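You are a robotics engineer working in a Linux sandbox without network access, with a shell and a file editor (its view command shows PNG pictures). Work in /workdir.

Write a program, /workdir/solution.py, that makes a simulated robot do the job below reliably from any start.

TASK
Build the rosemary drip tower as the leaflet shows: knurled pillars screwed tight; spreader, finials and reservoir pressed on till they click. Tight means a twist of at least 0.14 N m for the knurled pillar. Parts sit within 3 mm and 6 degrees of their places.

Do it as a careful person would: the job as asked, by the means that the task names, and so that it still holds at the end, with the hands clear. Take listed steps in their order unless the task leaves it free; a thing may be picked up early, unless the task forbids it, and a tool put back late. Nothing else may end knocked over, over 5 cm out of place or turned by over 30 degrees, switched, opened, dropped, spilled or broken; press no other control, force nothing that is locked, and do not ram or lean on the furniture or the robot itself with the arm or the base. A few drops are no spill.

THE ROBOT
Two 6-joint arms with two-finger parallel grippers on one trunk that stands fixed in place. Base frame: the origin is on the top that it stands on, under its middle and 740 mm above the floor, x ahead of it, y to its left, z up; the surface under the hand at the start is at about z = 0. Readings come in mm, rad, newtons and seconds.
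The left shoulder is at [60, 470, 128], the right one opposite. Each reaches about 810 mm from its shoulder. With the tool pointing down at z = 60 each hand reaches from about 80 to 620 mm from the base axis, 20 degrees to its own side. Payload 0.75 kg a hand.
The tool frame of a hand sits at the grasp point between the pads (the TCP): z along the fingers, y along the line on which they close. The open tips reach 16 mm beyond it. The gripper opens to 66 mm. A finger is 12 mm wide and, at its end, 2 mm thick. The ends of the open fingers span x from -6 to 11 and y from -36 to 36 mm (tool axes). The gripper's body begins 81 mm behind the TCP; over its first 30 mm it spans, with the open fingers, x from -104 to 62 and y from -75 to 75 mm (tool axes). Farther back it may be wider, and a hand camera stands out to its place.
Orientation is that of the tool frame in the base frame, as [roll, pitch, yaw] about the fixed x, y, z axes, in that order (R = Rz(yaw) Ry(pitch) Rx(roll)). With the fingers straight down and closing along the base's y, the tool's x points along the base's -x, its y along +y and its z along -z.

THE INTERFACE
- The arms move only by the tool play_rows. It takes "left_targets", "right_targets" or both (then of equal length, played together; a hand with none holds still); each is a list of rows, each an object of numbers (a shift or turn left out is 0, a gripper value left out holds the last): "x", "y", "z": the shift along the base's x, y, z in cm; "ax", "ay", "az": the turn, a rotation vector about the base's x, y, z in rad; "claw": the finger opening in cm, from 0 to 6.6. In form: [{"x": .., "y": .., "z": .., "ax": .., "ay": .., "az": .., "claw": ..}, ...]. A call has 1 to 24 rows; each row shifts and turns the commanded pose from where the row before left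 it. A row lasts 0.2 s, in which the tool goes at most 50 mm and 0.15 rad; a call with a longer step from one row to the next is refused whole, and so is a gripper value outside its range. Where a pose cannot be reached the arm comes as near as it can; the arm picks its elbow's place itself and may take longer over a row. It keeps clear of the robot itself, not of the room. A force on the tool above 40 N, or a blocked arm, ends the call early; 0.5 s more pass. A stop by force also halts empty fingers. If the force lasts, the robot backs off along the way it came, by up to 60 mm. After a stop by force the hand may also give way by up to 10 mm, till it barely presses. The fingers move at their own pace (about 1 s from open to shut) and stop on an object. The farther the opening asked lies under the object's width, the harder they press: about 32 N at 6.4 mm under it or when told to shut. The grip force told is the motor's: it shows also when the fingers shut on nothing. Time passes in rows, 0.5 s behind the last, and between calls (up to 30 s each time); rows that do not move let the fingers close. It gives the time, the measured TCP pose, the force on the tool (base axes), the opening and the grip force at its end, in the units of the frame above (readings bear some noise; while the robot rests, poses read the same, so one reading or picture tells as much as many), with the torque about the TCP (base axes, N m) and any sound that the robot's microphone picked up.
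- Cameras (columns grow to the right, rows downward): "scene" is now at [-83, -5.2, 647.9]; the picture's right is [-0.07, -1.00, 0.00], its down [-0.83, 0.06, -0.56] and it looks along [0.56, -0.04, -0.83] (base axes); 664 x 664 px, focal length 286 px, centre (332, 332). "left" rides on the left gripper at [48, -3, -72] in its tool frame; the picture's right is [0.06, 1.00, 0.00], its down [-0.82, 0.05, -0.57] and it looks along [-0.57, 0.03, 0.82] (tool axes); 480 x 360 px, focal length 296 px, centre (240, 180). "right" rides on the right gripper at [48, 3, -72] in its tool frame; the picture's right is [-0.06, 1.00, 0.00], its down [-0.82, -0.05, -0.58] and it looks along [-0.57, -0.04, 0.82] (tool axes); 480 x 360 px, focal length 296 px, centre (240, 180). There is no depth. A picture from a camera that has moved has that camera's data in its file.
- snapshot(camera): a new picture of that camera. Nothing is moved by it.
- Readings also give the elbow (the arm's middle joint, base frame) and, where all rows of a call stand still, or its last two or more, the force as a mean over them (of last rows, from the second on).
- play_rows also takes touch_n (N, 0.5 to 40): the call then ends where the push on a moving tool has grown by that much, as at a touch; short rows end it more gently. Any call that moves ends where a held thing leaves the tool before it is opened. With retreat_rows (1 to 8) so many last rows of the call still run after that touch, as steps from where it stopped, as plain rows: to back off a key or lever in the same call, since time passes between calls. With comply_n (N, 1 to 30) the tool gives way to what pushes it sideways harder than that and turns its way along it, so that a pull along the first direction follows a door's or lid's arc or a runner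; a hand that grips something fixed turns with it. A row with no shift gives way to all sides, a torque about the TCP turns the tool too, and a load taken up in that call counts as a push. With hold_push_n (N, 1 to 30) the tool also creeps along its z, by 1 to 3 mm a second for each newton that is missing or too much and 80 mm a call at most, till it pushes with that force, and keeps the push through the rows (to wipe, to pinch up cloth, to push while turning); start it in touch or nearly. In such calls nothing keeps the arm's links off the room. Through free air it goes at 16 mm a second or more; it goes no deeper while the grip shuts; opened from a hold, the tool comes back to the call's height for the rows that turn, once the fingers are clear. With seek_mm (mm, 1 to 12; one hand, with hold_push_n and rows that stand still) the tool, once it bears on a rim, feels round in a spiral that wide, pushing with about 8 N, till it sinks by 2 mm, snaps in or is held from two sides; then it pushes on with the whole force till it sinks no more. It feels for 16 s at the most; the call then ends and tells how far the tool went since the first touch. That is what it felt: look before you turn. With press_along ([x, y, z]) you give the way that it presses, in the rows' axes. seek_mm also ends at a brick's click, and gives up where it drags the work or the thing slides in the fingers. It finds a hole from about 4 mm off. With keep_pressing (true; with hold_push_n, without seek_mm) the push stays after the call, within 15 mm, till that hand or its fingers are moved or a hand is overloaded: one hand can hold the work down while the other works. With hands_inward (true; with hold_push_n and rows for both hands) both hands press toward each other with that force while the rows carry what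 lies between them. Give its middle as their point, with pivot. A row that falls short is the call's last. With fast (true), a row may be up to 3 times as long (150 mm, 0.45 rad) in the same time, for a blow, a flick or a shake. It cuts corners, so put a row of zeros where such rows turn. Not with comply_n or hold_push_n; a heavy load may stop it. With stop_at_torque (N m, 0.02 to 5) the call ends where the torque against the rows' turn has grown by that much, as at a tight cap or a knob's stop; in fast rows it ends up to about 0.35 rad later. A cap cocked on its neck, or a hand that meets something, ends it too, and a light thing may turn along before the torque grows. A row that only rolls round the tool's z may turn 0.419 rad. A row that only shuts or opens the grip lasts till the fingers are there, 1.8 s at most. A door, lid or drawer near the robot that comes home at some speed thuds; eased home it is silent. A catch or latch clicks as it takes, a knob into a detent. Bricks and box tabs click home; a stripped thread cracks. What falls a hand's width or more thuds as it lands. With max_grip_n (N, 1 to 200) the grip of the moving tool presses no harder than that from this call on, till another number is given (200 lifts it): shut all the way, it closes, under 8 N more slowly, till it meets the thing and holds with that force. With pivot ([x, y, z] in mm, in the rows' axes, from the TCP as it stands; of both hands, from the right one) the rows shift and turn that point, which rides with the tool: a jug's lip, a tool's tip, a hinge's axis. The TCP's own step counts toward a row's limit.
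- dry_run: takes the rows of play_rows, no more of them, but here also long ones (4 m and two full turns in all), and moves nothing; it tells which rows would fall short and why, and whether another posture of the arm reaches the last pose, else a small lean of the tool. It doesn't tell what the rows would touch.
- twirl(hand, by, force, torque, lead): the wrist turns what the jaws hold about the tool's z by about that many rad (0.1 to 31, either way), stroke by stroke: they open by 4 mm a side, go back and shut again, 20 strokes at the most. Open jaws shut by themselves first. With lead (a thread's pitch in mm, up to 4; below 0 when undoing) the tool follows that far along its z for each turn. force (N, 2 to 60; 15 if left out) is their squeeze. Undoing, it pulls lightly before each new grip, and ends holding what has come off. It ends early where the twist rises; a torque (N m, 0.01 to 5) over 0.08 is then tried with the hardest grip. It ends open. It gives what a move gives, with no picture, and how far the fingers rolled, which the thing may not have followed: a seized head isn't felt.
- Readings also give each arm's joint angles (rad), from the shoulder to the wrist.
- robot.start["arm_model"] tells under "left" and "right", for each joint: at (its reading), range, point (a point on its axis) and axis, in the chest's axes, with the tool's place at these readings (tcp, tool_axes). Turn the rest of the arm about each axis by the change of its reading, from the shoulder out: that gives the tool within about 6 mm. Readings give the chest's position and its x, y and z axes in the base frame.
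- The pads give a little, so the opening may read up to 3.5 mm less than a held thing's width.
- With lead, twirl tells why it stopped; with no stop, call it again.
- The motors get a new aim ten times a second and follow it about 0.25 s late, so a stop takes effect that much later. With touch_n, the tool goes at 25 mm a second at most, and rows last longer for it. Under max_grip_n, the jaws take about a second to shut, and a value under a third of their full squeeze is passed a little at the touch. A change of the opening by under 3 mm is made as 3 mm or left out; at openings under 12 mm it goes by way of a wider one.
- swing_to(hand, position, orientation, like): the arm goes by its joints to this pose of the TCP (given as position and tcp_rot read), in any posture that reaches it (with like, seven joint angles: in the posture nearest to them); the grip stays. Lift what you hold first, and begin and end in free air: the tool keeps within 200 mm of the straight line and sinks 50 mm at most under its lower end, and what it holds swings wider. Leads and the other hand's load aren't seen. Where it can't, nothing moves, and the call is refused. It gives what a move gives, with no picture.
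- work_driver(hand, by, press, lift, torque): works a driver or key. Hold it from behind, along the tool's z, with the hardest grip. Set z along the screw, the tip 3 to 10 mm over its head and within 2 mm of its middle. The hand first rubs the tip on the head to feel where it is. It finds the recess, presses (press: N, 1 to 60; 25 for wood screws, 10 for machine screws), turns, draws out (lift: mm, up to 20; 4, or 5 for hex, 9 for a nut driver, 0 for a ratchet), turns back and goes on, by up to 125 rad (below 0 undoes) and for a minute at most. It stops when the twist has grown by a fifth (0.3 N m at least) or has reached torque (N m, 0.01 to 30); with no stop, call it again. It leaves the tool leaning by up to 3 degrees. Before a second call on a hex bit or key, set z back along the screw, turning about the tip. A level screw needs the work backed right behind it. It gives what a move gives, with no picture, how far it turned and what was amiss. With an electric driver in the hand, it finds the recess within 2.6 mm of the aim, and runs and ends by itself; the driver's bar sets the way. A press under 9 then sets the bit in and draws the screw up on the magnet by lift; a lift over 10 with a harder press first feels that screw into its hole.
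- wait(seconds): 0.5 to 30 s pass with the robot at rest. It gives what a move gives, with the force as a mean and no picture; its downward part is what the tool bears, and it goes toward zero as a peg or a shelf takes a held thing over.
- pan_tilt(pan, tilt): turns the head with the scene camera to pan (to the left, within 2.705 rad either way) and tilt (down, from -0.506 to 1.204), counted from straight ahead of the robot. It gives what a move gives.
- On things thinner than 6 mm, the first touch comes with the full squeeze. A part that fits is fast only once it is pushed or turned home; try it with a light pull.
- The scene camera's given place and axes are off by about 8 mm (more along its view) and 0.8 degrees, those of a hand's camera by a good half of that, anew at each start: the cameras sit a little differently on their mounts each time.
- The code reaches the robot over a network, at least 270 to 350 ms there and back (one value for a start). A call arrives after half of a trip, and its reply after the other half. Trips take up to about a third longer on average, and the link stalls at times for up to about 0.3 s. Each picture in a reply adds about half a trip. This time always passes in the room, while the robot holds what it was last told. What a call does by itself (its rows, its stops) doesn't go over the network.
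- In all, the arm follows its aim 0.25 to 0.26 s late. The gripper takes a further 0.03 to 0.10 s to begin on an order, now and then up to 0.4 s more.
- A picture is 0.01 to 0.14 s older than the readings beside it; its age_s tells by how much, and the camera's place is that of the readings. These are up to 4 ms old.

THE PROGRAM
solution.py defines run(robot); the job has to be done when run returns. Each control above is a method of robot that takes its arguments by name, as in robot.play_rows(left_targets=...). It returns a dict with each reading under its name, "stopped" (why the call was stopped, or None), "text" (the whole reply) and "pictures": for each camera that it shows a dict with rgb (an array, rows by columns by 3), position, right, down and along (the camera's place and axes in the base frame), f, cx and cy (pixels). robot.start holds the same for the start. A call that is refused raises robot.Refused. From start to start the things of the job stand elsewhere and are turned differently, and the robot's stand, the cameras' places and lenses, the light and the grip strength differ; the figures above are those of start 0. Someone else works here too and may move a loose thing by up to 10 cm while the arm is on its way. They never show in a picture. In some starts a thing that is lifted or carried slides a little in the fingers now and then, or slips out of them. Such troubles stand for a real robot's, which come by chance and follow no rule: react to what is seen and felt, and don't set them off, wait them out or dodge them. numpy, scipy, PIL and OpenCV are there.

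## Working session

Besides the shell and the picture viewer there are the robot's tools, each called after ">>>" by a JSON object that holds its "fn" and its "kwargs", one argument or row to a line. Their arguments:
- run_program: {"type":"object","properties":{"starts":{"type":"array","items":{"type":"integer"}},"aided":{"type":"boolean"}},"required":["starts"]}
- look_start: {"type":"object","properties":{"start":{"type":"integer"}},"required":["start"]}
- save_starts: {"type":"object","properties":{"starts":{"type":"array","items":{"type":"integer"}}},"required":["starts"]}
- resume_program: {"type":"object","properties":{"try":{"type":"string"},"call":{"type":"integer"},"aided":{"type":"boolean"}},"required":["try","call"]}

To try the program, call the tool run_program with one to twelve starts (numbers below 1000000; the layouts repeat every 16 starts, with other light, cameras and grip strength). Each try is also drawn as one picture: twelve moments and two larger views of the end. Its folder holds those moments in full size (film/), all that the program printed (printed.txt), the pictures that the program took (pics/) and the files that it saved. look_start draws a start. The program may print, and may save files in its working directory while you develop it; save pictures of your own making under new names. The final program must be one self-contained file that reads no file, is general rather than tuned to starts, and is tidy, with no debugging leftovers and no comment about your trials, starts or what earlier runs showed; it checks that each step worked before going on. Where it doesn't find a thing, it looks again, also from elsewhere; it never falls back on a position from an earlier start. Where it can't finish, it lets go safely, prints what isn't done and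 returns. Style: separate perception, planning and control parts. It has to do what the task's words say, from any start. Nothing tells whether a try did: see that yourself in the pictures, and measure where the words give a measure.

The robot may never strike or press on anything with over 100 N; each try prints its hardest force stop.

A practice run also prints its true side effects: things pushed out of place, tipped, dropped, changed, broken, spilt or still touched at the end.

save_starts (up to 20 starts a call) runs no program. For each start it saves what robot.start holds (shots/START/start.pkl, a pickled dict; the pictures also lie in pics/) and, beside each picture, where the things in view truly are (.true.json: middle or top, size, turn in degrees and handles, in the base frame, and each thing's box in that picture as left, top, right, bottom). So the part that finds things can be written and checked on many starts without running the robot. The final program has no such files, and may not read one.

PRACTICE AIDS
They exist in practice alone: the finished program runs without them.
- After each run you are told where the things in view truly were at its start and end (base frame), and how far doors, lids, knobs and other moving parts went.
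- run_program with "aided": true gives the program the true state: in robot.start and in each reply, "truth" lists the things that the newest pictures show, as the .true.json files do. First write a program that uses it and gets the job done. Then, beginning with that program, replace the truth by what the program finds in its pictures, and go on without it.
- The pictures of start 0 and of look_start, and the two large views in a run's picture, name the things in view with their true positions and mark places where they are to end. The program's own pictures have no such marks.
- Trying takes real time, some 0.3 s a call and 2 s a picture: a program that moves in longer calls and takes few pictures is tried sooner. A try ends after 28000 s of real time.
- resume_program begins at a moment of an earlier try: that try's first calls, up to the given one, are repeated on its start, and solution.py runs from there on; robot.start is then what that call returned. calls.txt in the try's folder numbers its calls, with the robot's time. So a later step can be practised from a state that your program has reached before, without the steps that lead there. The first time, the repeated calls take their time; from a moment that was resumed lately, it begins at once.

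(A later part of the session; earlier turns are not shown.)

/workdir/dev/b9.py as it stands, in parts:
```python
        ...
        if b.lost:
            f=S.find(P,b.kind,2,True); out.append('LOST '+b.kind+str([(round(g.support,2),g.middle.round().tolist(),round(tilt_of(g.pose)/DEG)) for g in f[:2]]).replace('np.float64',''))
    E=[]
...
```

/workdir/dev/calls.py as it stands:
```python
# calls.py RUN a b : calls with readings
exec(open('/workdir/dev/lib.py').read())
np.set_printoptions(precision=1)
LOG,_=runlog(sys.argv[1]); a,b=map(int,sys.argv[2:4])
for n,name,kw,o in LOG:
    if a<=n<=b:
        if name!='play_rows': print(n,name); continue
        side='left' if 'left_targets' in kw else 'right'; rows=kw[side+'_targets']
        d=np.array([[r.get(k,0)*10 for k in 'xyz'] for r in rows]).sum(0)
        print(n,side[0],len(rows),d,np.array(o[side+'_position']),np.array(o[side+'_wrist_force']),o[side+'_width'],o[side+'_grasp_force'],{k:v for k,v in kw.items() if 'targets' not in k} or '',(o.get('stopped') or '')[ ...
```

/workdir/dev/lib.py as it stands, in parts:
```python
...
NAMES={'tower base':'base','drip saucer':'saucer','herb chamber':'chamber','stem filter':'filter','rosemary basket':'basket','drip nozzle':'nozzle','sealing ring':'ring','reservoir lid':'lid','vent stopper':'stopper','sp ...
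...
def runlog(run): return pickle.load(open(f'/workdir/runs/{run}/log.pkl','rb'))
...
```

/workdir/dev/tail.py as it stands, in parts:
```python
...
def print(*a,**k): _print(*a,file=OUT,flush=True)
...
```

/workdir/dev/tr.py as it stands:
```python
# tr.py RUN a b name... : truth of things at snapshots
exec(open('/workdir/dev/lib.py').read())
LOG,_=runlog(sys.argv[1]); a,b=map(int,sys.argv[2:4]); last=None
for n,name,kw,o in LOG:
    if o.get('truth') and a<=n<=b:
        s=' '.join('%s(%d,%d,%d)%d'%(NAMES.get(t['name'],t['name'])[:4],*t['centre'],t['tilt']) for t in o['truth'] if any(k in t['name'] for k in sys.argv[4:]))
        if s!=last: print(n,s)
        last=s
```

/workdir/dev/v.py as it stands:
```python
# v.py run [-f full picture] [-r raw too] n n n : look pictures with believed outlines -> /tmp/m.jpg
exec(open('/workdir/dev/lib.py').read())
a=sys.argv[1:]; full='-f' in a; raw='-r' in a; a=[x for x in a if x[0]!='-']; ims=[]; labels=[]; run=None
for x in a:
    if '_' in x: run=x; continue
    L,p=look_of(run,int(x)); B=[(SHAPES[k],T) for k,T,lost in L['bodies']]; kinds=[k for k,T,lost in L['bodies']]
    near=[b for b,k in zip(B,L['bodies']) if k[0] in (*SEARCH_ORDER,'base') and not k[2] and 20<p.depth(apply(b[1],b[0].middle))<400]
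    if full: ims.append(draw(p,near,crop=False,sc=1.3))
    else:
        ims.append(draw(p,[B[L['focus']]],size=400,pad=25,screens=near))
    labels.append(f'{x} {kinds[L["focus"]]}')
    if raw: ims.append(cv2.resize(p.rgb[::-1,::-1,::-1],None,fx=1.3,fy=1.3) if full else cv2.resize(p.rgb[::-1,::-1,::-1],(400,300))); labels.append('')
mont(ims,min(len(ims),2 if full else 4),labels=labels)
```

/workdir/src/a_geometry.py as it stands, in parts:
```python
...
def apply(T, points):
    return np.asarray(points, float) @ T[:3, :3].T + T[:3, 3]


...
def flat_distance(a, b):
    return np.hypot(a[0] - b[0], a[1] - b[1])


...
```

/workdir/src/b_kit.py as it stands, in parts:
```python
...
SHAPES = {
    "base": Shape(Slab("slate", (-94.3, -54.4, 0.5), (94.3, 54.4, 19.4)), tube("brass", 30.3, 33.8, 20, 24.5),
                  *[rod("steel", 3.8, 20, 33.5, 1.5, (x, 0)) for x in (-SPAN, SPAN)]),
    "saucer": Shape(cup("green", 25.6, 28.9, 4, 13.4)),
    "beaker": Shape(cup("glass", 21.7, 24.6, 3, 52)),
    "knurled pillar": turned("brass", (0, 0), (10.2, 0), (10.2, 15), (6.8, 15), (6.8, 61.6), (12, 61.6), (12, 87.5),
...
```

>>> {"fn": "run_program", "kwargs": {
  "starts": [28,29,30,31,32,34],
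  "aided": true
}}

```text
start 28: the program ran to its end; ended at 1665 s after 1135 calls; force stops 0; side effects: none; picture: runs/026_start28/film.png
truly, at the start (base frame, mm): tower base middle [211.0, -20.0, 17.0], turned 167.0 degrees; drip saucer middle [325.0, -292.0, 7.0], turned 38.0 degrees; beaker middle [157.0, -165.0, 26.0], turned 124.0 degrees; plain pillar middle [420.0, 105.0, 58.0], turned -90.0 degrees; plain pillar middle [345.0, 105.0, 58.0], turned -90.0 degrees; dark shelf middle [371.0, -51.0, 16.0], turned -91.0 degrees; pale shelf middle [447.0, -52.0, 16.0], turned -91.0 degrees; herb chamber middle [366.0, -396.0, 31.0], turned -122.0 degrees; stem filter middle [170.0, -247.0, 35.0], turned -12.0 degrees; rosemary basket middle [140.0, 240.0, 19.0], turned 66.0 degrees; drip nozzle middle [455.0, -315.0, 46.0], turned -90.0 degrees; sealing ring middle [183.0, 323.0, 4.0], turned 90.0 degrees; reservoir lid middle [639.0, -341.0, 8.0], turned 40.0 degrees; vent stopper middle [455.0, -375.0, 41.0], turned -90.0 degrees; knurled pillar middle [420.0, 245.0, 63.0], turned -90.0 degrees; finial middle [420.0, 59.0, 11.0], turned 0.0 degrees
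truly, at the end (base frame, mm): tower base middle [211.0, -20.0, 17.0], turned 167.0 degrees; plain pillar middle [145.0, -5.0, 166.0], turned -135.0 degrees; dark shelf middle [212.0, -20.0, 112.0], turned 167.0 degrees; pale shelf middle [212.0, -20.0, 202.0], turned 167.0 degrees; herb chamber middle [212.0, -19.0, 115.0], turned -151.0 degrees; rosemary basket middle [211.0, -19.0, 139.0], turned 51.0 degrees; drip nozzle middle [213.0, -20.0, 212.0], turned -44.0 degrees; sealing ring middle [213.0, -20.0, 220.0], turned -40.0 degrees; reservoir lid middle [213.0, -20.0, 280.0], turned 72.0 degrees; vent stopper middle [214.0, -20.0, 288.0], turned -45.0 degrees; knurled pillar middle [145.0, -5.0, 75.0], turned -128.0 degrees; finial middle [278.0, -36.0, 217.0], turned -29.0 degrees; finial middle [145.0, -5.0, 217.0], turned 106.0 degrees; whiskey reservoir middle [213.0, -20.0, 252.0], turned -119.0 degrees; brass hoop middle [270.0, 405.0, 7.0], turned -90.0 degrees; iron hoop middle [280.0, 550.0, 7.0], turned -90.0 degrees
cpu 58 calls 1135 The tower is built.

start 29: the program ran to its end; ended at 1593 s after 1098 calls; force stops 0; side effects: none; picture: runs/026_start29/film.png
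truly, at the start (base frame, mm): tower base middle [287.0, -105.0, 17.0], turned -91.0 degrees; drip saucer middle [146.0, -173.0, 7.0], turned -177.0 degrees; beaker middle [297.0, -549.0, 26.0], turned -91.0 degrees; plain pillar middle [428.0, 47.0, 58.0], turned -92.0 degrees; plain pillar middle [353.0, 49.0, 58.0], turned -92.0 degrees; dark shelf middle [404.0, -110.0, 16.0], turned -90.0 degrees; pale shelf middle [480.0, -110.0, 16.0], turned -90.0 degrees; herb chamber middle [258.0, -278.0, 31.0], turned -173.0 degrees; stem filter middle [375.0, -272.0, 35.0], turned -165.0 degrees; rosemary basket middle [534.0, 269.0, 19.0], turned 29.0 degrees; drip nozzle middle [467.0, -406.0, 46.0], turned -90.0 degrees; sealing ring middle [137.0, 203.0, 4.0], turned 80.0 degrees; reservoir lid middle [216.0, -383.0, 8.0], turned 77.0 degrees; vent stopper middle [467.0, -466.0, 41.0], turned -90.0 degrees; knurled pillar middle [432.0, 187.0, 63.0], turned -92.0 degrees; finial middle [196.0, 123.0, 11.0], turned 165.0 degrees
truly, at the end (base frame, mm): tower base middle [286.0, -107.0, 17.0], turned -91.0 degrees; drip saucer middle [287.0, -107.0, 27.0], turned 169.0 degrees; beaker middle [287.0, -108.0, 51.0], turned -17.0 degrees; plain pillar middle [287.0, -39.0, 166.0], turned -106.0 degrees; plain pillar middle [285.0, -175.0, 166.0], turned -61.0 degrees; dark shelf middle [287.0, -107.0, 112.0], turned -91.0 degrees; pale shelf middle [286.0, -108.0, 202.0], turned -91.0 degrees; herb chamber middle [287.0, -108.0, 115.0], turned -113.0 degrees; rosemary basket middle [288.0, -107.0, 139.0], turned -47.0 degrees; drip nozzle middle [287.0, -109.0, 212.0], turned -46.0 degrees; sealing ring middle [287.0, -109.0, 220.0], turned 57.0 degrees; reservoir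 lid middle [286.0, -110.0, 280.0], turned -13.0 degrees; vent stopper middle [286.0, -110.0, 288.0], turned -30.0 degrees; knurled pillar middle [284.0, -175.0, 75.0], turned -162.0 degrees; finial middle [285.0, -175.0, 217.0], turned 160.0 degrees; knurled pillar middle [287.0, -39.0, 75.0], turned -119.0 degrees
cpu 37 calls 1098 The tower is built.

start 30: the program ran to its end; ended at 1621 s after 1079 calls; force stops 0; side effects: none; picture: runs/026_start30/film.png
truly, at the start (base frame, mm): tower base middle [165.0, -74.0, 17.0], turned -90.0 degrees; drip saucer middle [170.0, -318.0, 7.0], turned -160.0 degrees; beaker middle [70.0, -251.0, 26.0], turned 95.0 degrees; plain pillar middle [376.0, 192.0, 58.0], turned -88.0 degrees; plain pillar middle [301.0, 189.0, 58.0], turned -88.0 degrees; dark shelf middle [329.0, 44.0, 16.0], turned -85.0 degrees; pale shelf middle [405.0, 51.0, 16.0], turned -85.0 degrees; herb chamber middle [343.0, -397.0, 31.0], turned 154.0 degrees; stem filter middle [277.0, -99.0, 35.0], turned 18.0 degrees; rosemary basket middle [228.0, 71.0, 19.0], turned 167.0 degrees; drip nozzle middle [408.0, -180.0, 46.0], turned -81.0 degrees; sealing ring middle [439.0, 311.0, 4.0], turned -90.0 degrees; reservoir lid middle [304.0, -251.0, 8.0], turned 121.0 degrees; vent stopper middle [417.0, -240.0, 41.0], turned -81.0 degrees; knurled pillar middle [370.0, 332.0, 63.0], turned -88.0 degrees; finial middle [139.0, 312.0, 11.0], turned 39.0 degrees
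truly, at the end (base frame, mm): tower base middle [165.0, -75.0, 17.0], turned -90.0 degrees; drip saucer middle [166.0, -75.0, 27.0], turned -146.0 degrees; beaker middle [166.0, -74.0, 51.0], turned 80.0 degrees; plain pillar middle [165.0, -7.0, 166.0], turned -118.0 degrees; plain pillar middle [165.0, -143.0, 166.0], turned -90.0 degrees; dark shelf middle [166.0, -75.0, 112.0], turned -90.0 degrees; pale shelf middle [166.0, -76.0, 202.0], turned -90.0 degrees; herb chamber middle [167.0, -75.0, 115.0], turned -129.0 degrees; rosemary basket middle [167.0, -75.0, 139.0], turned -133.0 degrees; drip nozzle middle [166.0, -76.0, 212.0], turned -51.0 degrees; sealing ring middle [167.0, -76.0, 220.0], turned 179.0 degrees; reservoir lid middle [167.0, -77.0, 280.0], turned 151.0 degrees; vent stopper middle [167.0, -77.0, 288.0], turned -35.0 degrees; knurled pillar middle [165.0, -143.0, 75.0], turned -132.0 degrees; finial middle [165.0, -143.0, 217.0], turned 144.0 degrees; knurled pillar middle [165.0, -7.0, 75.0], turned -131.0 degrees
cpu 39 calls 1079 The tower is built.

start 31: the program ran to its end; ended at 1695 s after 1140 calls; force stops 0; side effects: none; picture: runs/026_start31/film.png
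truly, at the start (base frame, mm): tower base middle [265.0, -4.0, 17.0], turned 92.0 degrees; drip saucer middle [305.0, -475.0, 7.0], turned -34.0 degrees; beaker middle [377.0, -232.0, 26.0], turned 171.0 degrees; plain pillar middle [420.0, 155.0, 58.0], turned -90.0 degrees; plain pillar middle [345.0, 155.0, 58.0], turned -90.0 degrees; dark shelf middle [381.0, 15.0, 16.0], turned -97.0 degrees; pale shelf middle [456.0, 6.0, 16.0], turned -97.0 degrees; herb chamber middle [160.0, -272.0, 31.0], turned 161.0 degrees; stem filter middle [278.0, -171.0, 35.0], turned -124.0 degrees; rosemary basket middle [515.0, 336.0, 19.0], turned 44.0 degrees; drip nozzle middle [465.0, -276.0, 46.0], turned -96.0 degrees; sealing ring middle [313.0, 295.0, 12.0], turned -113.0 degrees; reservoir lid middle [186.0, -167.0, 8.0], turned 131.0 degrees; vent stopper middle [459.0, -336.0, 41.0], turned -96.0 degrees; knurled pillar middle [420.0, 295.0, 63.0], turned -90.0 degrees; finial middle [114.0, 16.0, 11.0], turned -55.0 degrees
truly, at the end (base frame, mm): tower base middle [265.0, -5.0, 17.0], turned 92.0 degrees; drip saucer middle [264.0, -4.0, 27.0], turned 42.0 degrees; beaker middle [265.0, -4.0, 51.0], turned -112.0 degrees; plain pillar middle [263.0, 63.0, 166.0], turned -105.0 degrees; plain pillar middle [267.0, -73.0, 166.0], turned -135.0 degrees; dark shelf middle [264.0, -4.0, 112.0], turned -88.0 degrees; pale shelf middle [264.0, -4.0, 202.0], turned -88.0 degrees; herb chamber middle [263.0, -3.0, 115.0], turned -169.0 degrees; rosemary basket middle [264.0, -3.0, 139.0], turned -16.0 degrees; drip nozzle middle [263.0, -5.0, 212.0], turned -52.0 degrees; sealing ring middle [263.0, -4.0, 220.0], turned -157.0 degrees; reservoir lid middle [262.0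, -4.0, 280.0], turned 176.0 degrees; vent stopper middle [262.0, -5.0, 288.0], turned -4.0 degrees; knurled pillar middle [267.0, -73.0, 75.0], turned -149.0 degrees; finial middle [267.0, -73.0, 217.0], turned -9.0 degrees; knurled pillar middle [262.0, 63.0, 75.0], turned -104.0 degrees
cpu 42 calls 1140 The tower is built.

start 32: the program ran to its end; ended at 1602 s after 1122 calls; force stops 0; side effects: none; picture: runs/026_start32/film.png
truly, at the start (base frame, mm): tower base middle [237.0, -35.0, 17.0], turned 91.0 degrees; drip saucer middle [69.0, -165.0, 7.0], turned -32.0 degrees; beaker middle [308.0, -307.0, 26.0], turned -44.0 degrees; plain pillar middle [436.0, 146.0, 58.0], turned -92.0 degrees; plain pillar middle [361.0, 148.0, 58.0], turned -92.0 degrees; dark shelf middle [391.0, -1.0, 16.0], turned -97.0 degrees; pale shelf middle [466.0, -10.0, 16.0], turned -97.0 degrees; herb chamber middle [565.0, -304.0, 31.0], turned -163.0 degrees; stem filter middle [272.0, -185.0, 35.0], turned -138.0 degrees; rosemary basket middle [340.0, 311.0, 27.0], turned 73.0 degrees; drip nozzle middle [451.0, -316.0, 46.0], turned -90.0 degrees; sealing ring middle [255.0, 148.0, 10.0], turned 1.0 degrees; reservoir lid middle [217.0, -426.0, 8.0], turned -27.0 degrees; vent stopper middle [451.0, -376.0, 41.0], turned -90.0 degrees; knurled pillar middle [440.0, 286.0, 63.0], turned -92.0 degrees; finial middle [102.0, 93.0, 11.0], turned 145.0 degrees
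truly, at the end (base frame, mm): tower base middle [237.0, -35.0, 17.0], turned 91.0 degrees; drip saucer middle [238.0, -36.0, 27.0], turned -62.0 degrees; beaker middle [238.0, -35.0, 51.0], turned -15.0 degrees; plain pillar middle [236.0, 33.0, 166.0], turned -120.0 degrees; plain pillar middle [239.0, -103.0, 166.0], turned -106.0 degrees; dark shelf middle [238.0, -35.0, 112.0], turned -89.0 degrees; pale shelf middle [238.0, -35.0, 202.0], turned -89.0 degrees; herb chamber middle [239.0, -36.0, 115.0], turned -87.0 degrees; rosemary basket middle [239.0, -36.0, 139.0], turned 29.0 degrees; drip nozzle middle [239.0, -35.0, 212.0], turned -45.0 degrees; sealing ring middle [239.0, -35.0, 220.0], turned 104.0 degrees; reservoir lid middle [239.0, -36.0, 280.0], turned -102.0 degrees; vent stopper middle [239.0, -37.0, 288.0], turned -31.0 degrees; knurled pillar middle [239.0, -103.0, 75.0], turned -137.0 degrees; finial middle [239.0, -103.0, 217.0], turned 52.0 degrees; knurled pillar middle [236.0, 33.0, 75.0], turned -133.0 degrees
cpu 37 calls 1122 The tower is built.

start 34: the program ran to its end; ended at 1782 s after 1252 calls; force stops 0; side effects: none; picture: runs/026_start34/film.png
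truly, at the start (base frame, mm): tower base middle [216.0, -88.0, 17.0], turned -90.0 degrees; drip saucer middle [88.0, -157.0, 7.0], turned -86.0 degrees; beaker middle [324.0, -410.0, 26.0], turned 54.0 degrees; plain pillar middle [370.0, 55.0, 58.0], turned -90.0 degrees; plain pillar middle [295.0, 55.0, 58.0], turned -90.0 degrees; dark shelf middle [338.0, -139.0, 16.0], turned -88.0 degrees; pale shelf middle [414.0, -135.0, 16.0], turned -88.0 degrees; herb chamber middle [519.0, -393.0, 31.0], turned 133.0 degrees; stem filter middle [278.0, -550.0, 35.0], turned 143.0 degrees; rosemary basket middle [478.0, 173.0, 19.0], turned 142.0 degrees; drip nozzle middle [405.0, -365.0, 46.0], turned -90.0 degrees; sealing ring middle [152.0, 226.0, 4.0], turned -169.0 degrees; reservoir lid middle [118.0, -313.0, 8.0], turned -90.0 degrees; vent stopper middle [405.0, -425.0, 41.0], turned -90.0 degrees; knurled pillar middle [370.0, 195.0, 63.0], turned -90.0 degrees; finial middle [80.0, 140.0, 11.0], turned -141.0 degrees
truly, at the end (base frame, mm): tower base middle [215.0, -89.0, 17.0], turned -90.0 degrees; drip saucer middle [215.0, -88.0, 27.0], turned -101.0 degrees; beaker middle [216.0, -88.0, 51.0], turned 114.0 degrees; plain pillar middle [216.0, -21.0, 166.0], turned -120.0 degrees; plain pillar middle [215.0, -157.0, 166.0], turned -104.0 degrees; dark shelf middle [216.0, -88.0, 112.0], turned -90.0 degrees; pale shelf middle [216.0, -88.0, 202.0], turned -90.0 degrees; herb chamber middle [216.0, -87.0, 115.0], turned 119.0 degrees; rosemary basket middle [216.0, -86.0, 139.0], turned 122.0 degrees; drip nozzle middle [217.0, -87.0, 212.0], turned -30.0 degrees; sealing ring middle [217.0, -87.0, 220.0], turned 103.0 degrees; reservoir lid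 middle [216.0, -87.0, 280.0], turned 137.0 degrees; vent stopper middle [216.0, -86.0, 288.0], turned -15.0 degrees; knurled pillar middle [215.0, -157.0, 75.0], turned -135.0 degrees; finial middle [215.0, -157.0, 217.0], turned 145.0 degrees; knurled pillar middle [216.0, -21.0, 75.0], turned -133.0 degrees
cpu 45 calls 1252 The tower is built.
```

```bash
cd /workdir; sort -n /tmp/mem.txt | tail -1; python3 dev/sum.py 026_start{28,29,30,31,32,34} | sed 's/@[0-9]* t1;/;/g'; for r in 28 29 31 32; do echo "## $r"; awk '/^== pale/,0' runs/026_start$r/out.txt | awk '/^==/{k=$2} /^    tap/{t=$0; pl=l; as=""} /^    aside/{as=as substr($0,10)} /^    look/{l=$0} /  seated/{split(pl,b,"err"); split(l,a,"err"); if (k!="finial") print k, "|", substr(b[2],1,18), "|", substr(t,9), "|", as, "|", substr(a[2],1,18), "|", $0}' | tr -s ' '; done
```

```text
996
## 026_start28
  sauc; beak; knur@129 t2 R s19/5 ['the knurled pillar does not sit right.']; knur@276 t1 s20/5; dark; cham@420 t2; filt; bask@530 t1 p9; spre@611 t1 p12; plai; plai; pale; fini@789 t1 p18; fini@843 t1 p12; nozz; ring; rese@966 t1 p15; lid ; stop@1061 t1 p21 ['The tower is built.', 'END base[0 0] sauc[1 0] beak[ 1 -1] shel[1 0] shel[1 0] cham[1 1] filt[0 0] bask[0 1] nozz[2 0] ring[2 0] lid[2 0] stop[3 0] rese[2 0]', 'The tower is built.']
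## 026_start29
  sauc; beak; knur@125 t1 s19/5; knur@222 t1 s19/5; dark; cham; filt; bask@450 t1 p12; spre@542 t2 p15; plai; plai; pale; fini@752 t1 p18; fini@811 t1 p9; nozz; ring; rese@940 t1 p15; lid ; stop@1027 t1 p21 ['The tower is built.', 'END base[0 0] sauc[1 0] beak[ 1 -1] shel[1 0] shel[ 0 -1] cham[ 1 -1] filt[ 2 -1] bask[2 0] nozz[ 1 -2] ring[ 1 -2] lid[ 0 -3] stop[ 0 -3]', 'The tower is built.']
## 026_start30
  pre: A view is left out: there is no room for the camera. | inspect filter   0 0.58 [ 276.5 
  sauc; beak; knur@135 t3 s19/5; knur@258 t1 s19/5; dark; cham; filt; bask@478 t1 p21; spre@574 t1 p18; plai; plai; pale; fini@741 t1 p18; fini@803 t1 p9; nozz; ring; rese@923 t1 p15; lid ; stop@1010 t1 p18 ['The tower is built.', 'END base[0 0] sauc[1 0] beak[1 1] shel[1 0] shel[ 1 -1] cham[2 0] filt[2 0] bask[2 0] nozz[ 1 -1] ring[ 2 -1] lid[ 2 -2] stop[ 2 -2]', 'The tower is built.']
## 026_start31
  sauc; beak@94 t1 ['the beaker is not where it should be.']; knur@153 t1 s20/5; knur@250 t1 s19/5; dark; cham; filt@431 t2; bask@496 t1 p12; spre@580 t1 p18; plai; plai; pale; fini@756 t1 p15; fini@822 t1 p12; nozz; ring@914 t1 ['no ring can be reached.']; rese@963 t1 p15; lid ; stop@1055 t2 p21 ['The tower is built.', 'END base[0 0] sauc[-1  1] beak[0 1] shel[-1  1] shel[-1  1] cham[-2  2] filt[-2  2] bask[-1  2] nozz[-2  0] ring[-2  1] lid[-3  1] stop[-3  0]/4', 'The tower is built.']
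## 026_start32
  pre: inspect ring   22 0.85 [256.3 14
  sauc; beak; knur@135 t2 s19/5; knur@262 t1 s19/5; dark@361 t2; cham; filt; bask@509 t1 p9; spre@594 t1 p12; plai; plai; pale; fini@760 t1 p15; fini@820 t1 p15; nozz; ring; rese@952 t1 p12; lid @1015 t1 ["row 4 (row 4: the arm would meet the robot's body; short by "]; stop@1062 t1 p9 ['The tower is built.', 'END base[0 0] sauc[ 1 -1] beak[1 0] shel[1 0] shel[1 0] cham[ 2 -1] filt[ 1 -1] bask[ 2 -1] nozz[2 0] ring[2 0] lid[ 2 -1] stop[ 2 -2]/1', 'The tower is built.']
## 026_start34
  pre: inspect spreader  | A view is left out: there is no room for the camera. | inspect spreader   0 0.69 [121.2
  sauc; beak; knur@134 t1 s19/5; knur@229 t1 s20/5; dark@327 t2; cham@386 t8; filt; bask@606 t1 p9 ['the basket is not where it should be.']; spre@711 t1 p21; plai; plai; pale@854 t2; fini@909 t1 p12; fini@963 t1 p18; nozz; ring; rese@1091 t1 p18; lid ; stop@1191 t1 p9 ['The tower is built.', 'END base[0 0] sauc[0 1] beak[1 1] shel[1 1] shel[1 1] cham[1 2] filt[1 3] bask[1 3] nozz[2 2] ring[2 2] lid[1 2] stop[1 3]', 'The tower is built.']
## 28
pale | [ 0.2 -0.1 -0.1] | [0. 0.] [ 0.5 0.9 -0.3] | [-1. -0.6 -0. ] [-1. -0.1 -0. ] | [ 0.1 -0.3 0.3] | seated [-0.4 -0.1 -0.3] 0.0
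nozzle | [ 0.5 0.6 -0.2] | [0. 0.] [ 0.7 0.4 -0.1] | [-0.7 -0.1 -0. ] [-0.7 -0.1 -0. ] | [-1.3 -1.1 0.1] | seated [ 0.6 0.2 -0. ] 0.1
ring | [-0.6 -0.3 0.1] | [0. 0.] [ 0.5 -1.9 -0.2] | [-1.4 2. -0. ] [-1.3 1.9 -0. ] | [-1. 0.8 0.4] | seated [ 0.1 -0.2 0. ] 0.0
reservoir | | [0. 0.] [-0.7 0.1 -0. ] | | | seated [ 0. 0. -0.1] 0.0
lid | [-0.7 -0. -0.3] | [0. 0.] [0.5 0.5 0.5] | [-1.1 0.5 -0. ] [-1. 0.4 -0. ] | [-1. 0.1 -0.7] | seated [-0. 0.1 0. ] 0.1
stopper | [-0.2 0.8 -0.2] | [0. 0.] [-0.1 -1.1 1.3] | | [-1.4 0.7 -0.5] | seated [0.2 0.3 1.5] 0.1
## 29
pale | [ 0.4 -1.4 0.7] | [0. 0.] [0.9 1.3 0.4] | [-0.7 -0.4 -0. ] [-0.4 -0.3 -0. ] | [ 0.1 -0.1 0.4] | seated [0.4 0. 0.1] 0.0
nozzle | [ 0.5 0.7 -0.2] | [0. 0.] [ 0.3 0.7 -0.8] | [-1.4 -0.2 -0. ] [-1.2 -0. -0. ] | [0.9 0.2 0.1] til | seated [-0.1 -0.3 -0.2] 0.0
ring | [ 1. 0.6 -1.2] | [0. 0.] [ 0. 0.6 -0.3] | [-1. 0.6 -0. ] [-0.3 0.4 -0. ] | [ 1.1 0.4 -0.2] | seated [-0. -0.4 -0.3] 0.1
reservoir | | [0. 0.] [0.5 0.3 0.8] | | | seated [ 0.4 -0.1 0. ] 0.1
lid | [ 1. 0.7 -0.2] | [0. 0.] [-0.1 0.4 -0. ] | [-1.5 1.1 -0. ] [-0.3 0.2 -0. ] | [ 1.4 0.8 -1. ] | seated [-0.3 0.1 -0.2] 0.2
stopper | [ 1.2 0.8 -0.9] | [0. 0.] [-1.6 -0.5 1.4] | | [ 0.7 1.4 -1. ] | seated [ 0.3 -0.2 1.5] 0.1
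## 31
pale | [0.6 0.8 0.1] til | [0. 0.] [ 0.5 0.1 -0.3] | [-1.3 -0.4 -0. ] [-1. 0.1 -0. ] | [ 1.4 -0.8 0.2] | seated [-0.5 -0.2 -0.1] 0.0
nozzle | [ 1.3 0.5 -0.4] | [0. 0.] [ 0.1 -0.8 -0.6] | [-0.1 0.3 -0. ] [-0.1 0.3 -0. ] | [ 1.6 -0.5 0.1] | seated [-0.4 0. -0.2] 0.1
ring | [ 1.5 -0.1 -0.7] | [0. 0.] [-0.7 -0.9 -0.3] | [ 1.2 0.5 -0. ] [ 1.5 0.2 -0. ] | [ 1.7 -0.1 0.1] | seated [ 0.2 0.6 -0.2] 0.1
reservoir | | [0. 0.] [ 0.1 0.7 -0.3] | | | seated [-0. 0.1 -0. ] 0.0
lid | [ 1.5 0.3 -0.5] | [0. 0.] [0.9 0.3 0.1] | [ 0.6 0.1 -0. ] [ 0.6 0.1 -0. ] | [ 1.2 -0.3 -0.6] | seated [-0.1 0.1 -0.1] 0.2
stopper | [ 2. 0.2 -1.2] | [-0.2 -0.2] [-0.5 -1.4 0.5] | | [ 1.6 0.4 -1. ] | seated [-0.4 0.6 0.8] 0.1
## 32
pale | [-0.2 0.7 -0.7] | [0. 0.] [ 0.8 -0.7 0.3] | [ 0.7 -1.1 -0. ] [ 0.6 -0.2 -0. ] | [-0.7 0.6 0.1] | seated [ 0.5 -0.4 -0.1] 0.0
nozzle | [-0.7 0.1 -1. ] | [0. 0.] [ 0.3 1.5 -0.9] | [-0.8 -1.6 -0. ] [-0.2 -0.3 -0. ] | [-0.9 -0. -0. ] | seated [ 0.5 -0.1 -0.1] 0.1
ring | [-0.3 -0.6 -0.1] | [0. 0.] [ 1.2 -1.1 0.3] | [-1.9 0.5 -0. ] [-1.8 0. -0. ] | [-0.7 0.1 -0.1] | seated [-0. 0.4 -0.2] 0.0
reservoir | | [0. 0.] [-0.4 0.3 -0.1] | | | seated [ 0.3 -0.3 -0.1] 0.1
lid | [-0.9 -0.8 -0.5] | [0. 0.] [-1.3 0.6 0.6] | [-0.9 0.2 -0. ] [-0.6 0.3 -0. ] | [-0.2 -0.6 -1.1] | seated [-0.1 -0.1 -0.1] 0.2
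stopper | [-0.2 -0.3 -0.8] | [0. 0.] [-2. -1.7 -0.4] | | [ 0.1 0.3 -0.5] | seated [ 0.2 -0.1 0. ] 0.1
```

```bash
cd /workdir && cat > dev/g2.py <<'EOF'
exec(open('/workdir/dev/lib.py').read())
for run in sys.argv[1:]:
    LOG,LOOKS=runlog(run); print('##',run)
    tr={}
    for n,name,kw,o in LOG:
        for t in o.get('truth') or []: tr.setdefault(t['name'],[]).append((n,*map(int,t['centre'])))
    b=np.array(tr['tower base'][-1][1:])
    for k in ('tower base','drip saucer','dark shelf','herb chamber','pale shelf','drip nozzle','reservoir lid','vent stopper'):
        out=[];last=None
        for n,*c in tr[k]:
            d=tuple(np.array(c)-b*[1,1,0])
            if np.hypot(*d[:2])<8 and d!=last: out.append('%d:%d,%d,%d'%(n,*d)); last=d
        print(k,' '.join(out[-12:]))
print([t for t in LOG[0][3]['truth']][:2])
EOF
python3 dev/g2.py 026_start{28,31,32,34}
```

```text
## 026_start28
tower base 0:0,0,17
drip saucer 75:-2,1,58 78:0,0,40 96:1,1,27 129:1,0,27 315:1,1,27 347:1,0,27
dark shelf 392:-3,1,167 395:-1,0,142 420:1,0,112 592:1,1,112 671:1,0,112
herb chamber 435:0,-2,175 438:0,0,145 455:0,3,143 484:1,0,115 592:0,1,115 1061:1,1,115 1104:0,1,115 1135:1,1,115
pale shelf 765:-1,-1,249 768:0,0,226 789:0,0,202 929:1,0,202
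drip nozzle 914:2,-1,257 917:0,1,231 929:2,1,212 966:2,0,212 1061:2,1,212 1104:2,0,212
reservoir lid 1036:1,1,312 1039:2,1,294 1061:2,0,280
vent stopper 1074:1,-1,327 1077:2,0,304 1104:3,0,290 1135:3,0,288
## 026_start31
tower base 0:0,1,17 188:0,0,17 206:0,-1,17 288:0,0,17
drip saucer 74:-1,3,60 77:0,2,40 94:-1,1,27 188:-1,0,27 324:-1,1,27
dark shelf 356:-1,-1,170 359:0,1,142 388:0,1,112 431:-1,1,112 496:-1,0,112 557:-1,1,112
herb chamber 402:0,0,177 405:0,1,137 431:-2,1,115 465:-2,2,115 496:-2,1,115 557:-2,2,115
pale shelf 730:-2,1,245 733:-1,0,227 756:-1,1,202 826:-1,0,202 879:-1,1,202
drip nozzle 889:-2,0,257 892:-1,1,230 914:-2,1,212 992:-2,2,212 1019:-2,1,212 1055:-2,0,212 1111:-2,1,212 1140:-2,0,212
reservoir lid 1030:0,2,314 1033:-2,1,293 1055:-2,1,280 1084:-3,0,282 1111:-3,1,280
vent stopper 1068:-3,2,327 1071:-3,1,306 1084:-3,1,300 1111:-3,1,290 1140:-3,0,288
## 026_start32
tower base 0:0,0,17
drip saucer 82:1,-2,60 85:-1,1,39 100:1,0,27 235:1,-1,27 298:1,0,27 329:1,-1,27
dark shelf 376:-2,4,160 379:0,1,141 392:1,-1,136 416:1,0,112 465:1,1,112 509:1,0,112
herb chamber 432:2,1,180 435:2,0,148 465:2,1,115 509:2,0,115 681:2,-1,115 952:2,0,115 1019:2,-1,115
pale shelf 733:0,2,248 736:2,0,228 760:1,0,202 877:1,1,202 1019:1,0,202
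drip nozzle 889:1,-1,258 892:2,1,230 909:2,0,212 1019:2,1,212 1062:2,0,212
reservoir lid 1045:0,0,313 1048:4,0,293 1062:2,0,280 1100:2,-1,280
vent stopper 1075:4,1,327 1078:2,0,305 1100:2,-1,288 1122:2,-2,288
## 026_start34
tower base 0:1,1,17 165:1,0,17 184:0,0,17
drip saucer 86:2,-2,60 89:0,2,39 101:0,1,27 134:0,2,27 165:0,1,27
dark shelf 342:2,-1,162 345:1,1,140 358:1,2,139 386:1,1,112 425:1,0,112 442:1,1,112 460:1,0,112 472:1,1,112
herb chamber 402:0,0,176 405:0,2,141 425:0,0,137 442:0,0,136 460:-1,1,141 472:1,2,140 488:2,2,139 504:0,2,143 516:-1,2,139 546:2,2,115 606:1,0,115 690:1,2,115
pale shelf 870:0,-3,247 873:1,2,227 891:0,1,217 909:0,1,202 967:0,0,202 1053:1,1,202
drip nozzle 1031:0,1,258 1034:0,0,230 1053:1,1,212 1126:1,2,212 1228:2,2,212
reservoir lid 1169:6,0,314 1172:1,2,294 1191:1,3,280 1252:1,2,280
vent stopper 1204:2,2,326 1207:1,4,305 1228:1,3,288
[{'name': 'tower base', 'centre': [216.0, -88.0, 17.0], 'size': [190.0, 110.0, 33.0], 'yaw': -90.0, 'tilt': 0, 'foot_top_z': [0.0, 33.0]}, {'name': 'drip saucer', 'centre': [88.0, -157.0, 7.0], 'size': [58.0, 58.0, 14.0], 'yaw': -86.0, 'tilt': 0, 'foot_top_z': [0.0, 14.0]}]
```

```bash
cd /workdir && cat > dev/g3.py <<'EOF'
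exec(open('/workdir/dev/lib.py').read())
np.set_printoptions(precision=1)
for run in sys.argv[1:]:
    LOG,LOOKS=runlog(run)
    E={}
    for L in LOOKS:
        base=[T for k,T,_ in L['bodies'] if k=='base'][0]
        seen={i for i,m in L['seen'] if m and m[0]>.5}
        for i,(k,T,lost) in enumerate(L['bodies']):
            if i not in seen and k!='base': continue
            mid=apply(T,SHAPES[k].middle)
            for t in L['truth'] or []:
                if NAMES.get(t['name'],t['name'])==k and np.linalg.norm(mid-t['centre'])<12:
                    on=flat_distance(mid,base[:3,3])<75
                    late=L['n']>LOOKS[-1]['n']-260
                    g=('base late' if late else 'base') if k=='base' else 'table' if not on else ('top '+L['side'][0]) if mid[2]>200 else 'mid' if mid[2]>100 else 'low'
                    E.setdefault(g,[]).append((mid-t['centre'])[:2])
    ref=np.mean(E['low']+E['table'],0)
    print(run,' '.join(f"{g}{np.mean(E[g],0)-ref}" for g in ('table','low','base','base late','mid','top l','top r')), 'base seen late',[round(dict(L['seen']).get(4,(0,))[0],1) if dict(L['seen']).get(4) else '-' for L in LOOKS[-12:]])
EOF
python3 dev/g3.py 026_start{28,29,30,31,32,34} 024_start{1,3,5,6} | sed "s/np.float64//g; s/[()',]//g"
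```

```text
026_start28 table[0.2 0.1] low[-0.5 -0.4] base[-0.2 -0.7] base late[ 0.5 -0.1] mid[-0.2 -0.3] top l[-0.3 -0.4] top r[-0.  -0.1] base seen late [- - - - - - - - - - - -]
026_start29 table[-0.   0.1] low[ 0.1 -0.2] base[-0.1 -0.4] base late[-0.5 -0.6] mid[ 0.2 -0.5] top l[ 0.1 -0.4] top r[ 0.2 -0.2] base seen late [- - - - - - - - - - - -]
026_start30 table[ 0.2 -0.3] low[-0.5  0.8] base[-0.1  0.3] base late[-0.  -1.1] mid[-0.3  0.3] top l[-0.1  0.2] top r[-0.   0.5] base seen late [- - - - - - - - - - - -]
026_start31 table[ 0.  -0.1] low[-0.   0.7] base[-0.6  0.5] base late[-0.7  1.3] mid[0.3 0.5] top l[0.5 0.8] top r[0.6 1. ] base seen late [0.6 - - - - - - - - - - -]
026_start32 table[ 0.1 -0. ] low[-0.5  0.1] base[-0.1 -0.4] base late[0.2 0.2] mid[-0.3 -0.2] top l[-0.2 -0.2] top r[-0.3 -0.1] base seen late [- - - - - - - - - - - -]
026_start34 table[0.1 0.1] low[-0.2 -0.2] base[-0.  -0.3] base late[0.4 0.8] mid[-0.1 -0.3] top l[-0.1 -0.2] top r[-0.1 -0.1] base seen late [- - - - - - - - - - - -]
024_start1 table[ 0.1 -0.1] low[-0.5  0.5] base[-0.8  0.3] base late[-0.9 -0.1] mid[-0.2  0.3] top l[-0.2  0.4] top r[-0.3  0.7] base seen late [- - - - - - - - - - - -]
024_start3 table[0.1 0. ] low[-0.3 -0.1] base[-0.5 -0.6] base late[-0.7  0.1] mid[0.  0.1] top l[-0. -0.] top r[-0.   0.3] base seen late [- - - - - - - - - - - -]
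024_start5 table[0.2 0.2] low[-0.6 -0.8] base[-0.6 -1.3] base late[-0.5 -1.3] mid[-0.3 -0.8] top l[ 0.  -1.3] top r[-0.1 -0.7] base seen late [- - - - - - - - - 0.8 0.8 -]
024_start6 table[ 0.1 -0. ] low[-0.2  0.1] base[0.3 0.3] base late[-0.1  0.9] mid[-0.   0.2] top l[0.2 0.4] top r[0.3 0.7] base seen late [- - - - - - - - - - - -]
```

```bash
cd /workdir; awk '/^== stop/,0' runs/026_start31/out.txt | cut -c1-260 | tr -s ' '; awk '/^== stop/,0' runs/024_start5/out.txt | cut -c1-260 | tr -s ' ' | tail -18; awk '/^== knurled pillar 0/,/stroke/' runs/026_start28/out.txt | cut -c1-220 | tr -s ' ' | head -20
```

```text
== stopper 0 call 1055 cpu 40
stopper right 24 cost 13.6 True
 look 1058 0.83/0.52 err [-2.2 -3.3 -0.1] tilt 0/0 z 28.0 
 look 1060 0.77/0.53 err [-2.1 -3.4 -0.3] tilt 0/0 z 28.0 
 width 16.3 17.8 [ 0.2 -0.8 -1.1] 28.8
 look 1066 0.74/0.65 err [-1. -4.2 0.1] tilt 1/1 z 59.0 
 place cost 7.5 [ 1.1 0.3 1. 0.1 1.4 -0.1]
 look 1068 0.38/0.63 err [ 1.4 -0.2 -0.6] tilt 1/1 z 314.0 lid82
 look 1071 0.49/0.64 err [ 1.8 0.4 -0.7] tilt 0/1 z 293.0 res43 lid75
 lower 0.5,-0.2,12.0/-0 0.7,0.6,8.9/-1 0.4,0.3,8.8/0 0.8,0.4,8.6/1 -0.0,-0.8,8.7/2 -0.1,-0.8,8.7/2
 tap [0. 0.] [0.7 0.6 8.9]
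 look 1084 0.42/0.65 err [ 2. 0.2 -1.2] tilt 0/0 z 287.0 res52 lid70
 lower 0.2,0.7,9.9/-1 0.6,0.6,8.4/-0 0.6,0.0,8.0/0 0.5,0.0,8.0/1 0.6,-0.1,7.8/2 0.6,-0.1,6.4/2 0.6,-0.0,6.3/3 0.8,-0.3,6.1/3 0.6,0.0,5.6/4 0.6,-0.3,5.4/6 -0.2,-1.0,3.2/5 0.6,-0.5,3.2/7 0.5,-0.7,2.0/8 0.1,-0.9,1.9/10 -0.0,-1.0,0.5/10 -0.1,-1.2,0.1/4 0.5,-0
 tap [-0.2 -0.2] [-0.5 -1.4 0.5]
 look 1111 0.68/0.81 err [ 1.6 0.4 -1. ] tilt 0/1 z 277.0 res53 lid84
 seated [-0.4 0.6 0.8] 0.1
 press with right 24
 look 1113 0.76/0.83 err [ 1.6 0.6 -0.9] tilt 0/1 z 277.0 lid89
 lower -0.5,0.1,9.5/1 -0.3,0.2,7.2/1 0.1,0.0,4.9/0 0.2,-0.3,2.4/0 0.3,0.2,1.9/1 -0.2,-0.2,1.8/1 -0.0,-0.1,1.6/2 -0.1,-0.3,1.5/3 -0.2,-0.5,1.5/4 -0.0,-0.2,1.5/4
 press 6 [0.4 0. 0.5] [2.4, 6.2, 14.0] 0.8
 press 9 [-0.7 -1.9 0.2] [-3.1, -5.1, 7.6] 0.8
 press 12 [-0. -2.7 -0.4] [-6.2, -11.0, 6.7] 0.8
 press 15 [ 0. -2.6 -0.5] [-6.3, -11.0, 11.0] 0.8
 press 18 [ 0.4 -2.2 -1. ] [-5.3, -13.3, 12.5] 0.8
 press 21 [-0.1 -2.2 -1.2] [-1.6, -3.5, 23.3] 0.8
The tower is built.
END base[0 0] sauc[-1 1] beak[0 1] shel[-1 1] shel[-1 1] cham[-2 2] filt[-2 2] bask[-1 2] nozz[-2 0] ring[-2 1] lid[-3 1] stop[-3 0]/4
The tower is built.
 tap [0. 0.] [-0.5 -0.1 10.9]
 look 1048 0.53/0.59 err [ 0.9 1.6 -0.6] tilt 1/10 z 287.0 pal39 res72 bas78 lid81
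 lower 0.1,-0.3,15.6/1 0.5,1.1,12.5/0 0.1,1.9,8.3/-1 -0.0,1.4,6.9/-1 -0.4,1.7,6.8/0 -0.8,1.4,6.5/1 -1.1,0.4,6.7/2 -1.1,0.4,6.6/2 -0.9,1.4,5.6/3 -0.8,1.4,3.2/2 -1.0,0.6,2.6/3 -1.0,0.7,2.5/4 -0.8,0.9,1.6/5 -0.8,0.9,1.5/7 -0.8,0.8,1.5/9 -0.9,0.4,1.3/10 -0.8,
 tap [0.5 0. ] [-0.4 0.6 0.5]
 look 1079 0.89/0.94 err [0.5 1.4 1.1] tilt 3/8 z 275.0 pal49 bas77 res54 lid80
 seated [ 0.3 -0.1 2.4] 3.4
 press with right 16
 look 1081 0.82/0.87 err [0.4 1.4 1.3] tilt 0/8 z 275.0 pal42 res18 lid88
 lower -0.9,0.1,7.9/-0 -0.3,0.3,6.8/0 -0.7,0.4,5.4/0 -0.7,0.4,3.3/0 -0.6,0.4,2.5/1 -0.2,0.7,2.4/1 -0.3,0.3,2.4/2 -0.5,0.2,2.5/3 -0.5,0.1,2.5/4
 press 6 [-0.9 -1.4 -0.1] [-1.6, -8.9, -1.0] 2.4
 press 9 [-0.8 -1.8 -0.9] [-1.8, -8.4, 4.7] 2.4
 press 12 [-0.4 -1.3 -1.8] [-3.3, -11.2, 7.6] 2.4
 press 15 [-0.3 -1.1 -1.9] [1.4, 3.6, 26.0] 2.4
 press 18 [-0.3 -1. -1.9] [-1.2, -7.6, 18.7] 2.4
 press 21 [-0.5 -1.4 -2.1] [-0.6, -3.4, 26.5] 2.4
 press 24 [-0.6 -1.5 -2.1] [-1.7, -7.8, 24.8] 2.4
 press 27 [-1.1 -1.6 -2.2] [-7.1, -20.6, 16.3] 2.4
The tower is built.
== knurled pillar 0 call 129 cpu 14
knurled pillar left 0 cost 0.1 True
 look 133 0.62/1.00 dar75 pla76 pla80
 look 135 0.62/1.00 pla73 pla83
 width 23.6 24 [ 0.8 0.5 -1.4] 28.1
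 look 141 0.58/0.85 knu60 pla77 pla79
 place cost 0.0 [-1.4 0.5 1.3 -0. 1.4 -0.1]
 look 143 0.46/0.85 bas77 bea81 sau83 res82 fil63
 look 146 0.46/0.87 bas78 bea78 sau84 res84 fil50
 lower 0.4,-0.4,10.0/0 0.1,-0.8,9.8/1 -0.2,0.1,7.4/1 -0.2,0.1,7.4/1 -0.1,2.2,4.1/1 0.3,-0.2,4.2/2 0.7,-0.1,3.2/2 0.7,-0.8,3.2/3 0.7,-0.9,3.2/4 0.8,-1.2,3.2/4 0.5,-0.4,3.1/4
 tap [0. 0.] [ 0.7 -0.1 3.2]
 look 163 0.04/1.00 bas79 bea82 sau79 res83 fil55
 seated [-0. 0. -0.] 0.0
A view is left out: there is no room for the camera.
 reconsider 0.00 [0. 0. 0.] 0 0.00 [0.1 0.3 0. ] 0 0.00 [0.1 0.3 0. ] 0 0.00 [ 0.1 0.3 10. ] 0
Trying again: the knurled pillar does not sit right.
A view is left out: there is no room for the camera.
 inspect knurled pillar [143. -2.6 79.1] [169.1 30.4 33.9] 90 0.35
A view is left out: there is no room for the camera.
 inspect knurled pillar [157.2 67.9 23.6] [157.1 70.5 21.9] 104 0.70 [144.8 107.4 15.7] 84 0.32
```

```bash
cd /workdir && python3 dev/calls.py 026_start28 144 163 | cut -c1-130; python3 dev/tr.py 026_start28 135 172 "knurled pillar" | cut -c1-200; python3 dev/v.py 026_start28 -f 146 163
```

```text
144 l 1 [-0.8  4.7 -2. ] [142.5  -7.7 132.7] [  3.7 -21.2   0.8] 23.6 27.7   
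145 l 1 [ -3.2  -0.8 -12.9] [140.7  -6.9 128. ] [ 0.8 -4.7 -0.2] 23.6 28.0   
146 snapshot
147 l 1 [ 1.6  0.5 -4.2] [140.6  -6.9 123.7] [  2.9 -11.    1.9] 23.6 27.6   
148 l 1 [ 0.8 -1.1  1.5] [140.8  -7.7 123. ] [ 1.2 -8.8  0.3] 23.6 28.2   
149 l 1 [-0.3  1.2 -3.7] [141.2  -7.7 121.4] [  2.8 -10.9   1.5] 23.6 28.2   
150 l 1 [-0.7 -0.1 -1.9] [140.7  -7.9 121.2] [  2.3 -10.1   2.3] 23.6 28.1   
151 l 1 [ 1.8 -1.5 -3.3] [140.4  -7.3 118.8] [-3.  11.5 -3.5] 23.6 28.4   
152 l 1 [ 0.1 -0.3 -1.8] [140.4  -7.3 118.8] [-0.8  7.3 -1. ] 23.6 27.4   
153 l 1 [-0.1  0.6 -1.5] [140.8  -6.3 115.5] [-3.  13.3 -4.2] 23.6 27.7   
154 l 1 [-1.2  0.9 -1. ] [141.1  -7.9 115.6] [ 2.7 -6.5  2.2] 23.6 27.9   
155 l 1 [ 0.2  0.4 -2.5] [141.3  -7.9 114.6] [  2.7 -11.8   7.7] 23.6 27.9   
156 l 1 [ 0.4  0.2 -2.1] [141.4  -8.2 114.6] [  2.5 -12.   10.8] 23.6 27.8   
157 l 1 [-0.8  0.3 -2.4] [141.4  -8.1 114.6] [ 1.8 -8.6 10.8] 23.6 28.0   
158 l 1 [ 0.   0.5 -2. ] [141.4  -8.2 114.6] [ 0.8 -9.  13.5] 23.6 28.8   
159 l 1 [ 0.2 -0.3  1.3] [141.2  -7.8 114.5] [-2.5 11.9  3.8] 23.6 27.9   
160 l 3 [ 0.7 -2.2 12.5] [141.1  -7.7 114.5] [-0.3  2.9 -4.9] 23.6 27.6   
161 l 1 [0 0 0] [141.2  -8.5 114.7] [  1.6 -12.9   1.3] 41.6 0.1 {'max_grip_n': 200}  
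162 l 5 [-0.3 -0.6 39.3] [140.8  -8.5 145.7] [ 0.5 -0.2 -5.8] 41.6 0.1   
163 snapshot
135 knur(420,245,63)0
```

View /tmp/m.jpg

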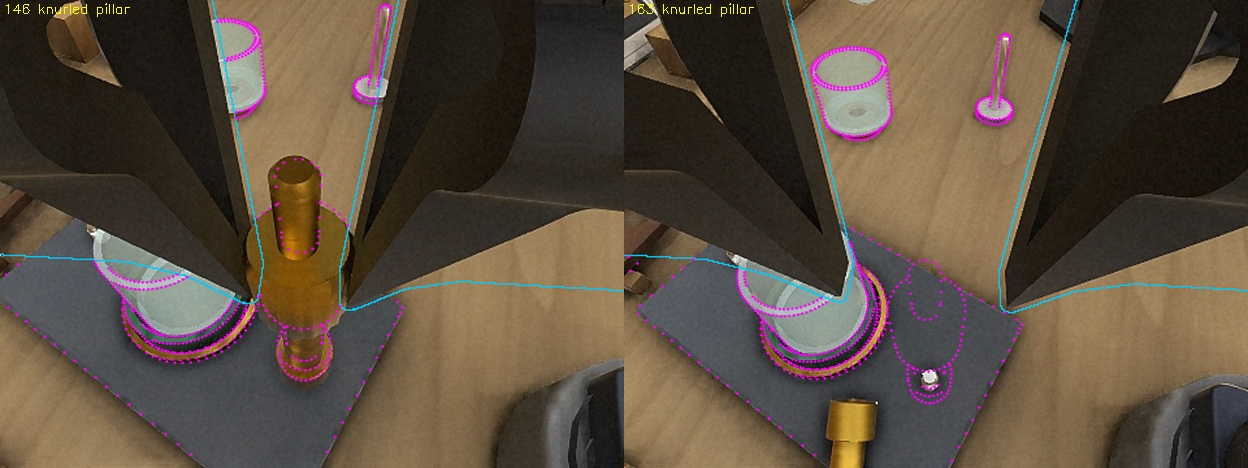

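```bash
cd /workdir && cat > dev/g4.py <<'EOF'
import sys,re,glob
H={}
for f in [f for p in sys.argv[1:] for f in sorted(glob.glob(f'/workdir/runs/{p}*/out.txt'))]:
    for l in open(f):
        if l.startswith('=='): kind=l[3:].split(' call')[0][:-2]
        if l.startswith('    tap'): H.setdefault(kind,[]).append(float(l.replace(']',' ').split()[-1]))
for k,v in H.items():
    v=sorted(v); lo=[x for x in v if x<1]; print(k,len(lo),'in %.1f..%.1f'%(lo[0],lo[-1]) if lo else '',' '.join('%g'%x for x in v if x>=1)[:150])
EOF
python3 dev/g4.py 022 024 026
```

```text
saucer 12 in -1.0..0.4 1 1.3
beaker 14 in -1.2..0.4 
knurled pillar 26 in -0.9..0.6 1 1 3.2 5.3 8.4 8.5 12.3
dark shelf 14 in -0.7..0.3 20.8 21.3 22.1
chamber 14 in -0.8..0.7 18.2 18.8 18.9 21.9 21.9 22 22 22.1 22.1 22.1 22.1 22.2 22.2 22.2 22.3 22.3 22.3 22.3 22.3 22.4 22.4 22.4 22.4 22.4 22.5 22.5 22.5 22.6 22.6 22.6 22.6
filter 11 in 0.2..0.9 1 1.1 1.1 9.4 20.3 20.4 20.4
basket 10 in -3.2..0.8 1 1.4 6.7 6.9 7.1 7.1 7.3 7.3 7.4 7.4 7.5 7.6 7.6 7.6 7.7 8.1 8.3 8.7 14.8 15 15 15.3 15.6 16 16.1 16.1 16.5 16.5 16.6 16.7 17 17 17.1 17.1 19.8 20.9 
spreader 12 in -0.6..0.9 8.8
plain pillar 22 in -0.4..0.7 1.1 1.1 14 14.1 14.1 14.1 14.2 14.2 14.2 14.3 14.3 14.4 14.4 14.5 14.5 14.5 14.7 14.7 14.8
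pale shelf 12 in -0.3..0.9 10.1 18.5
finial 24 in -1.3..0.5 
nozzle 12 in -1.1..0.4 
ring 13 in -1.8..0.3 9.5
reservoir 12 in -0.7..0.8 
lid 12 in -0.7..0.9 
stopper 9 in -0.7..0.9 1.1 1.3 1.4 8.9 10.9 12.4
```

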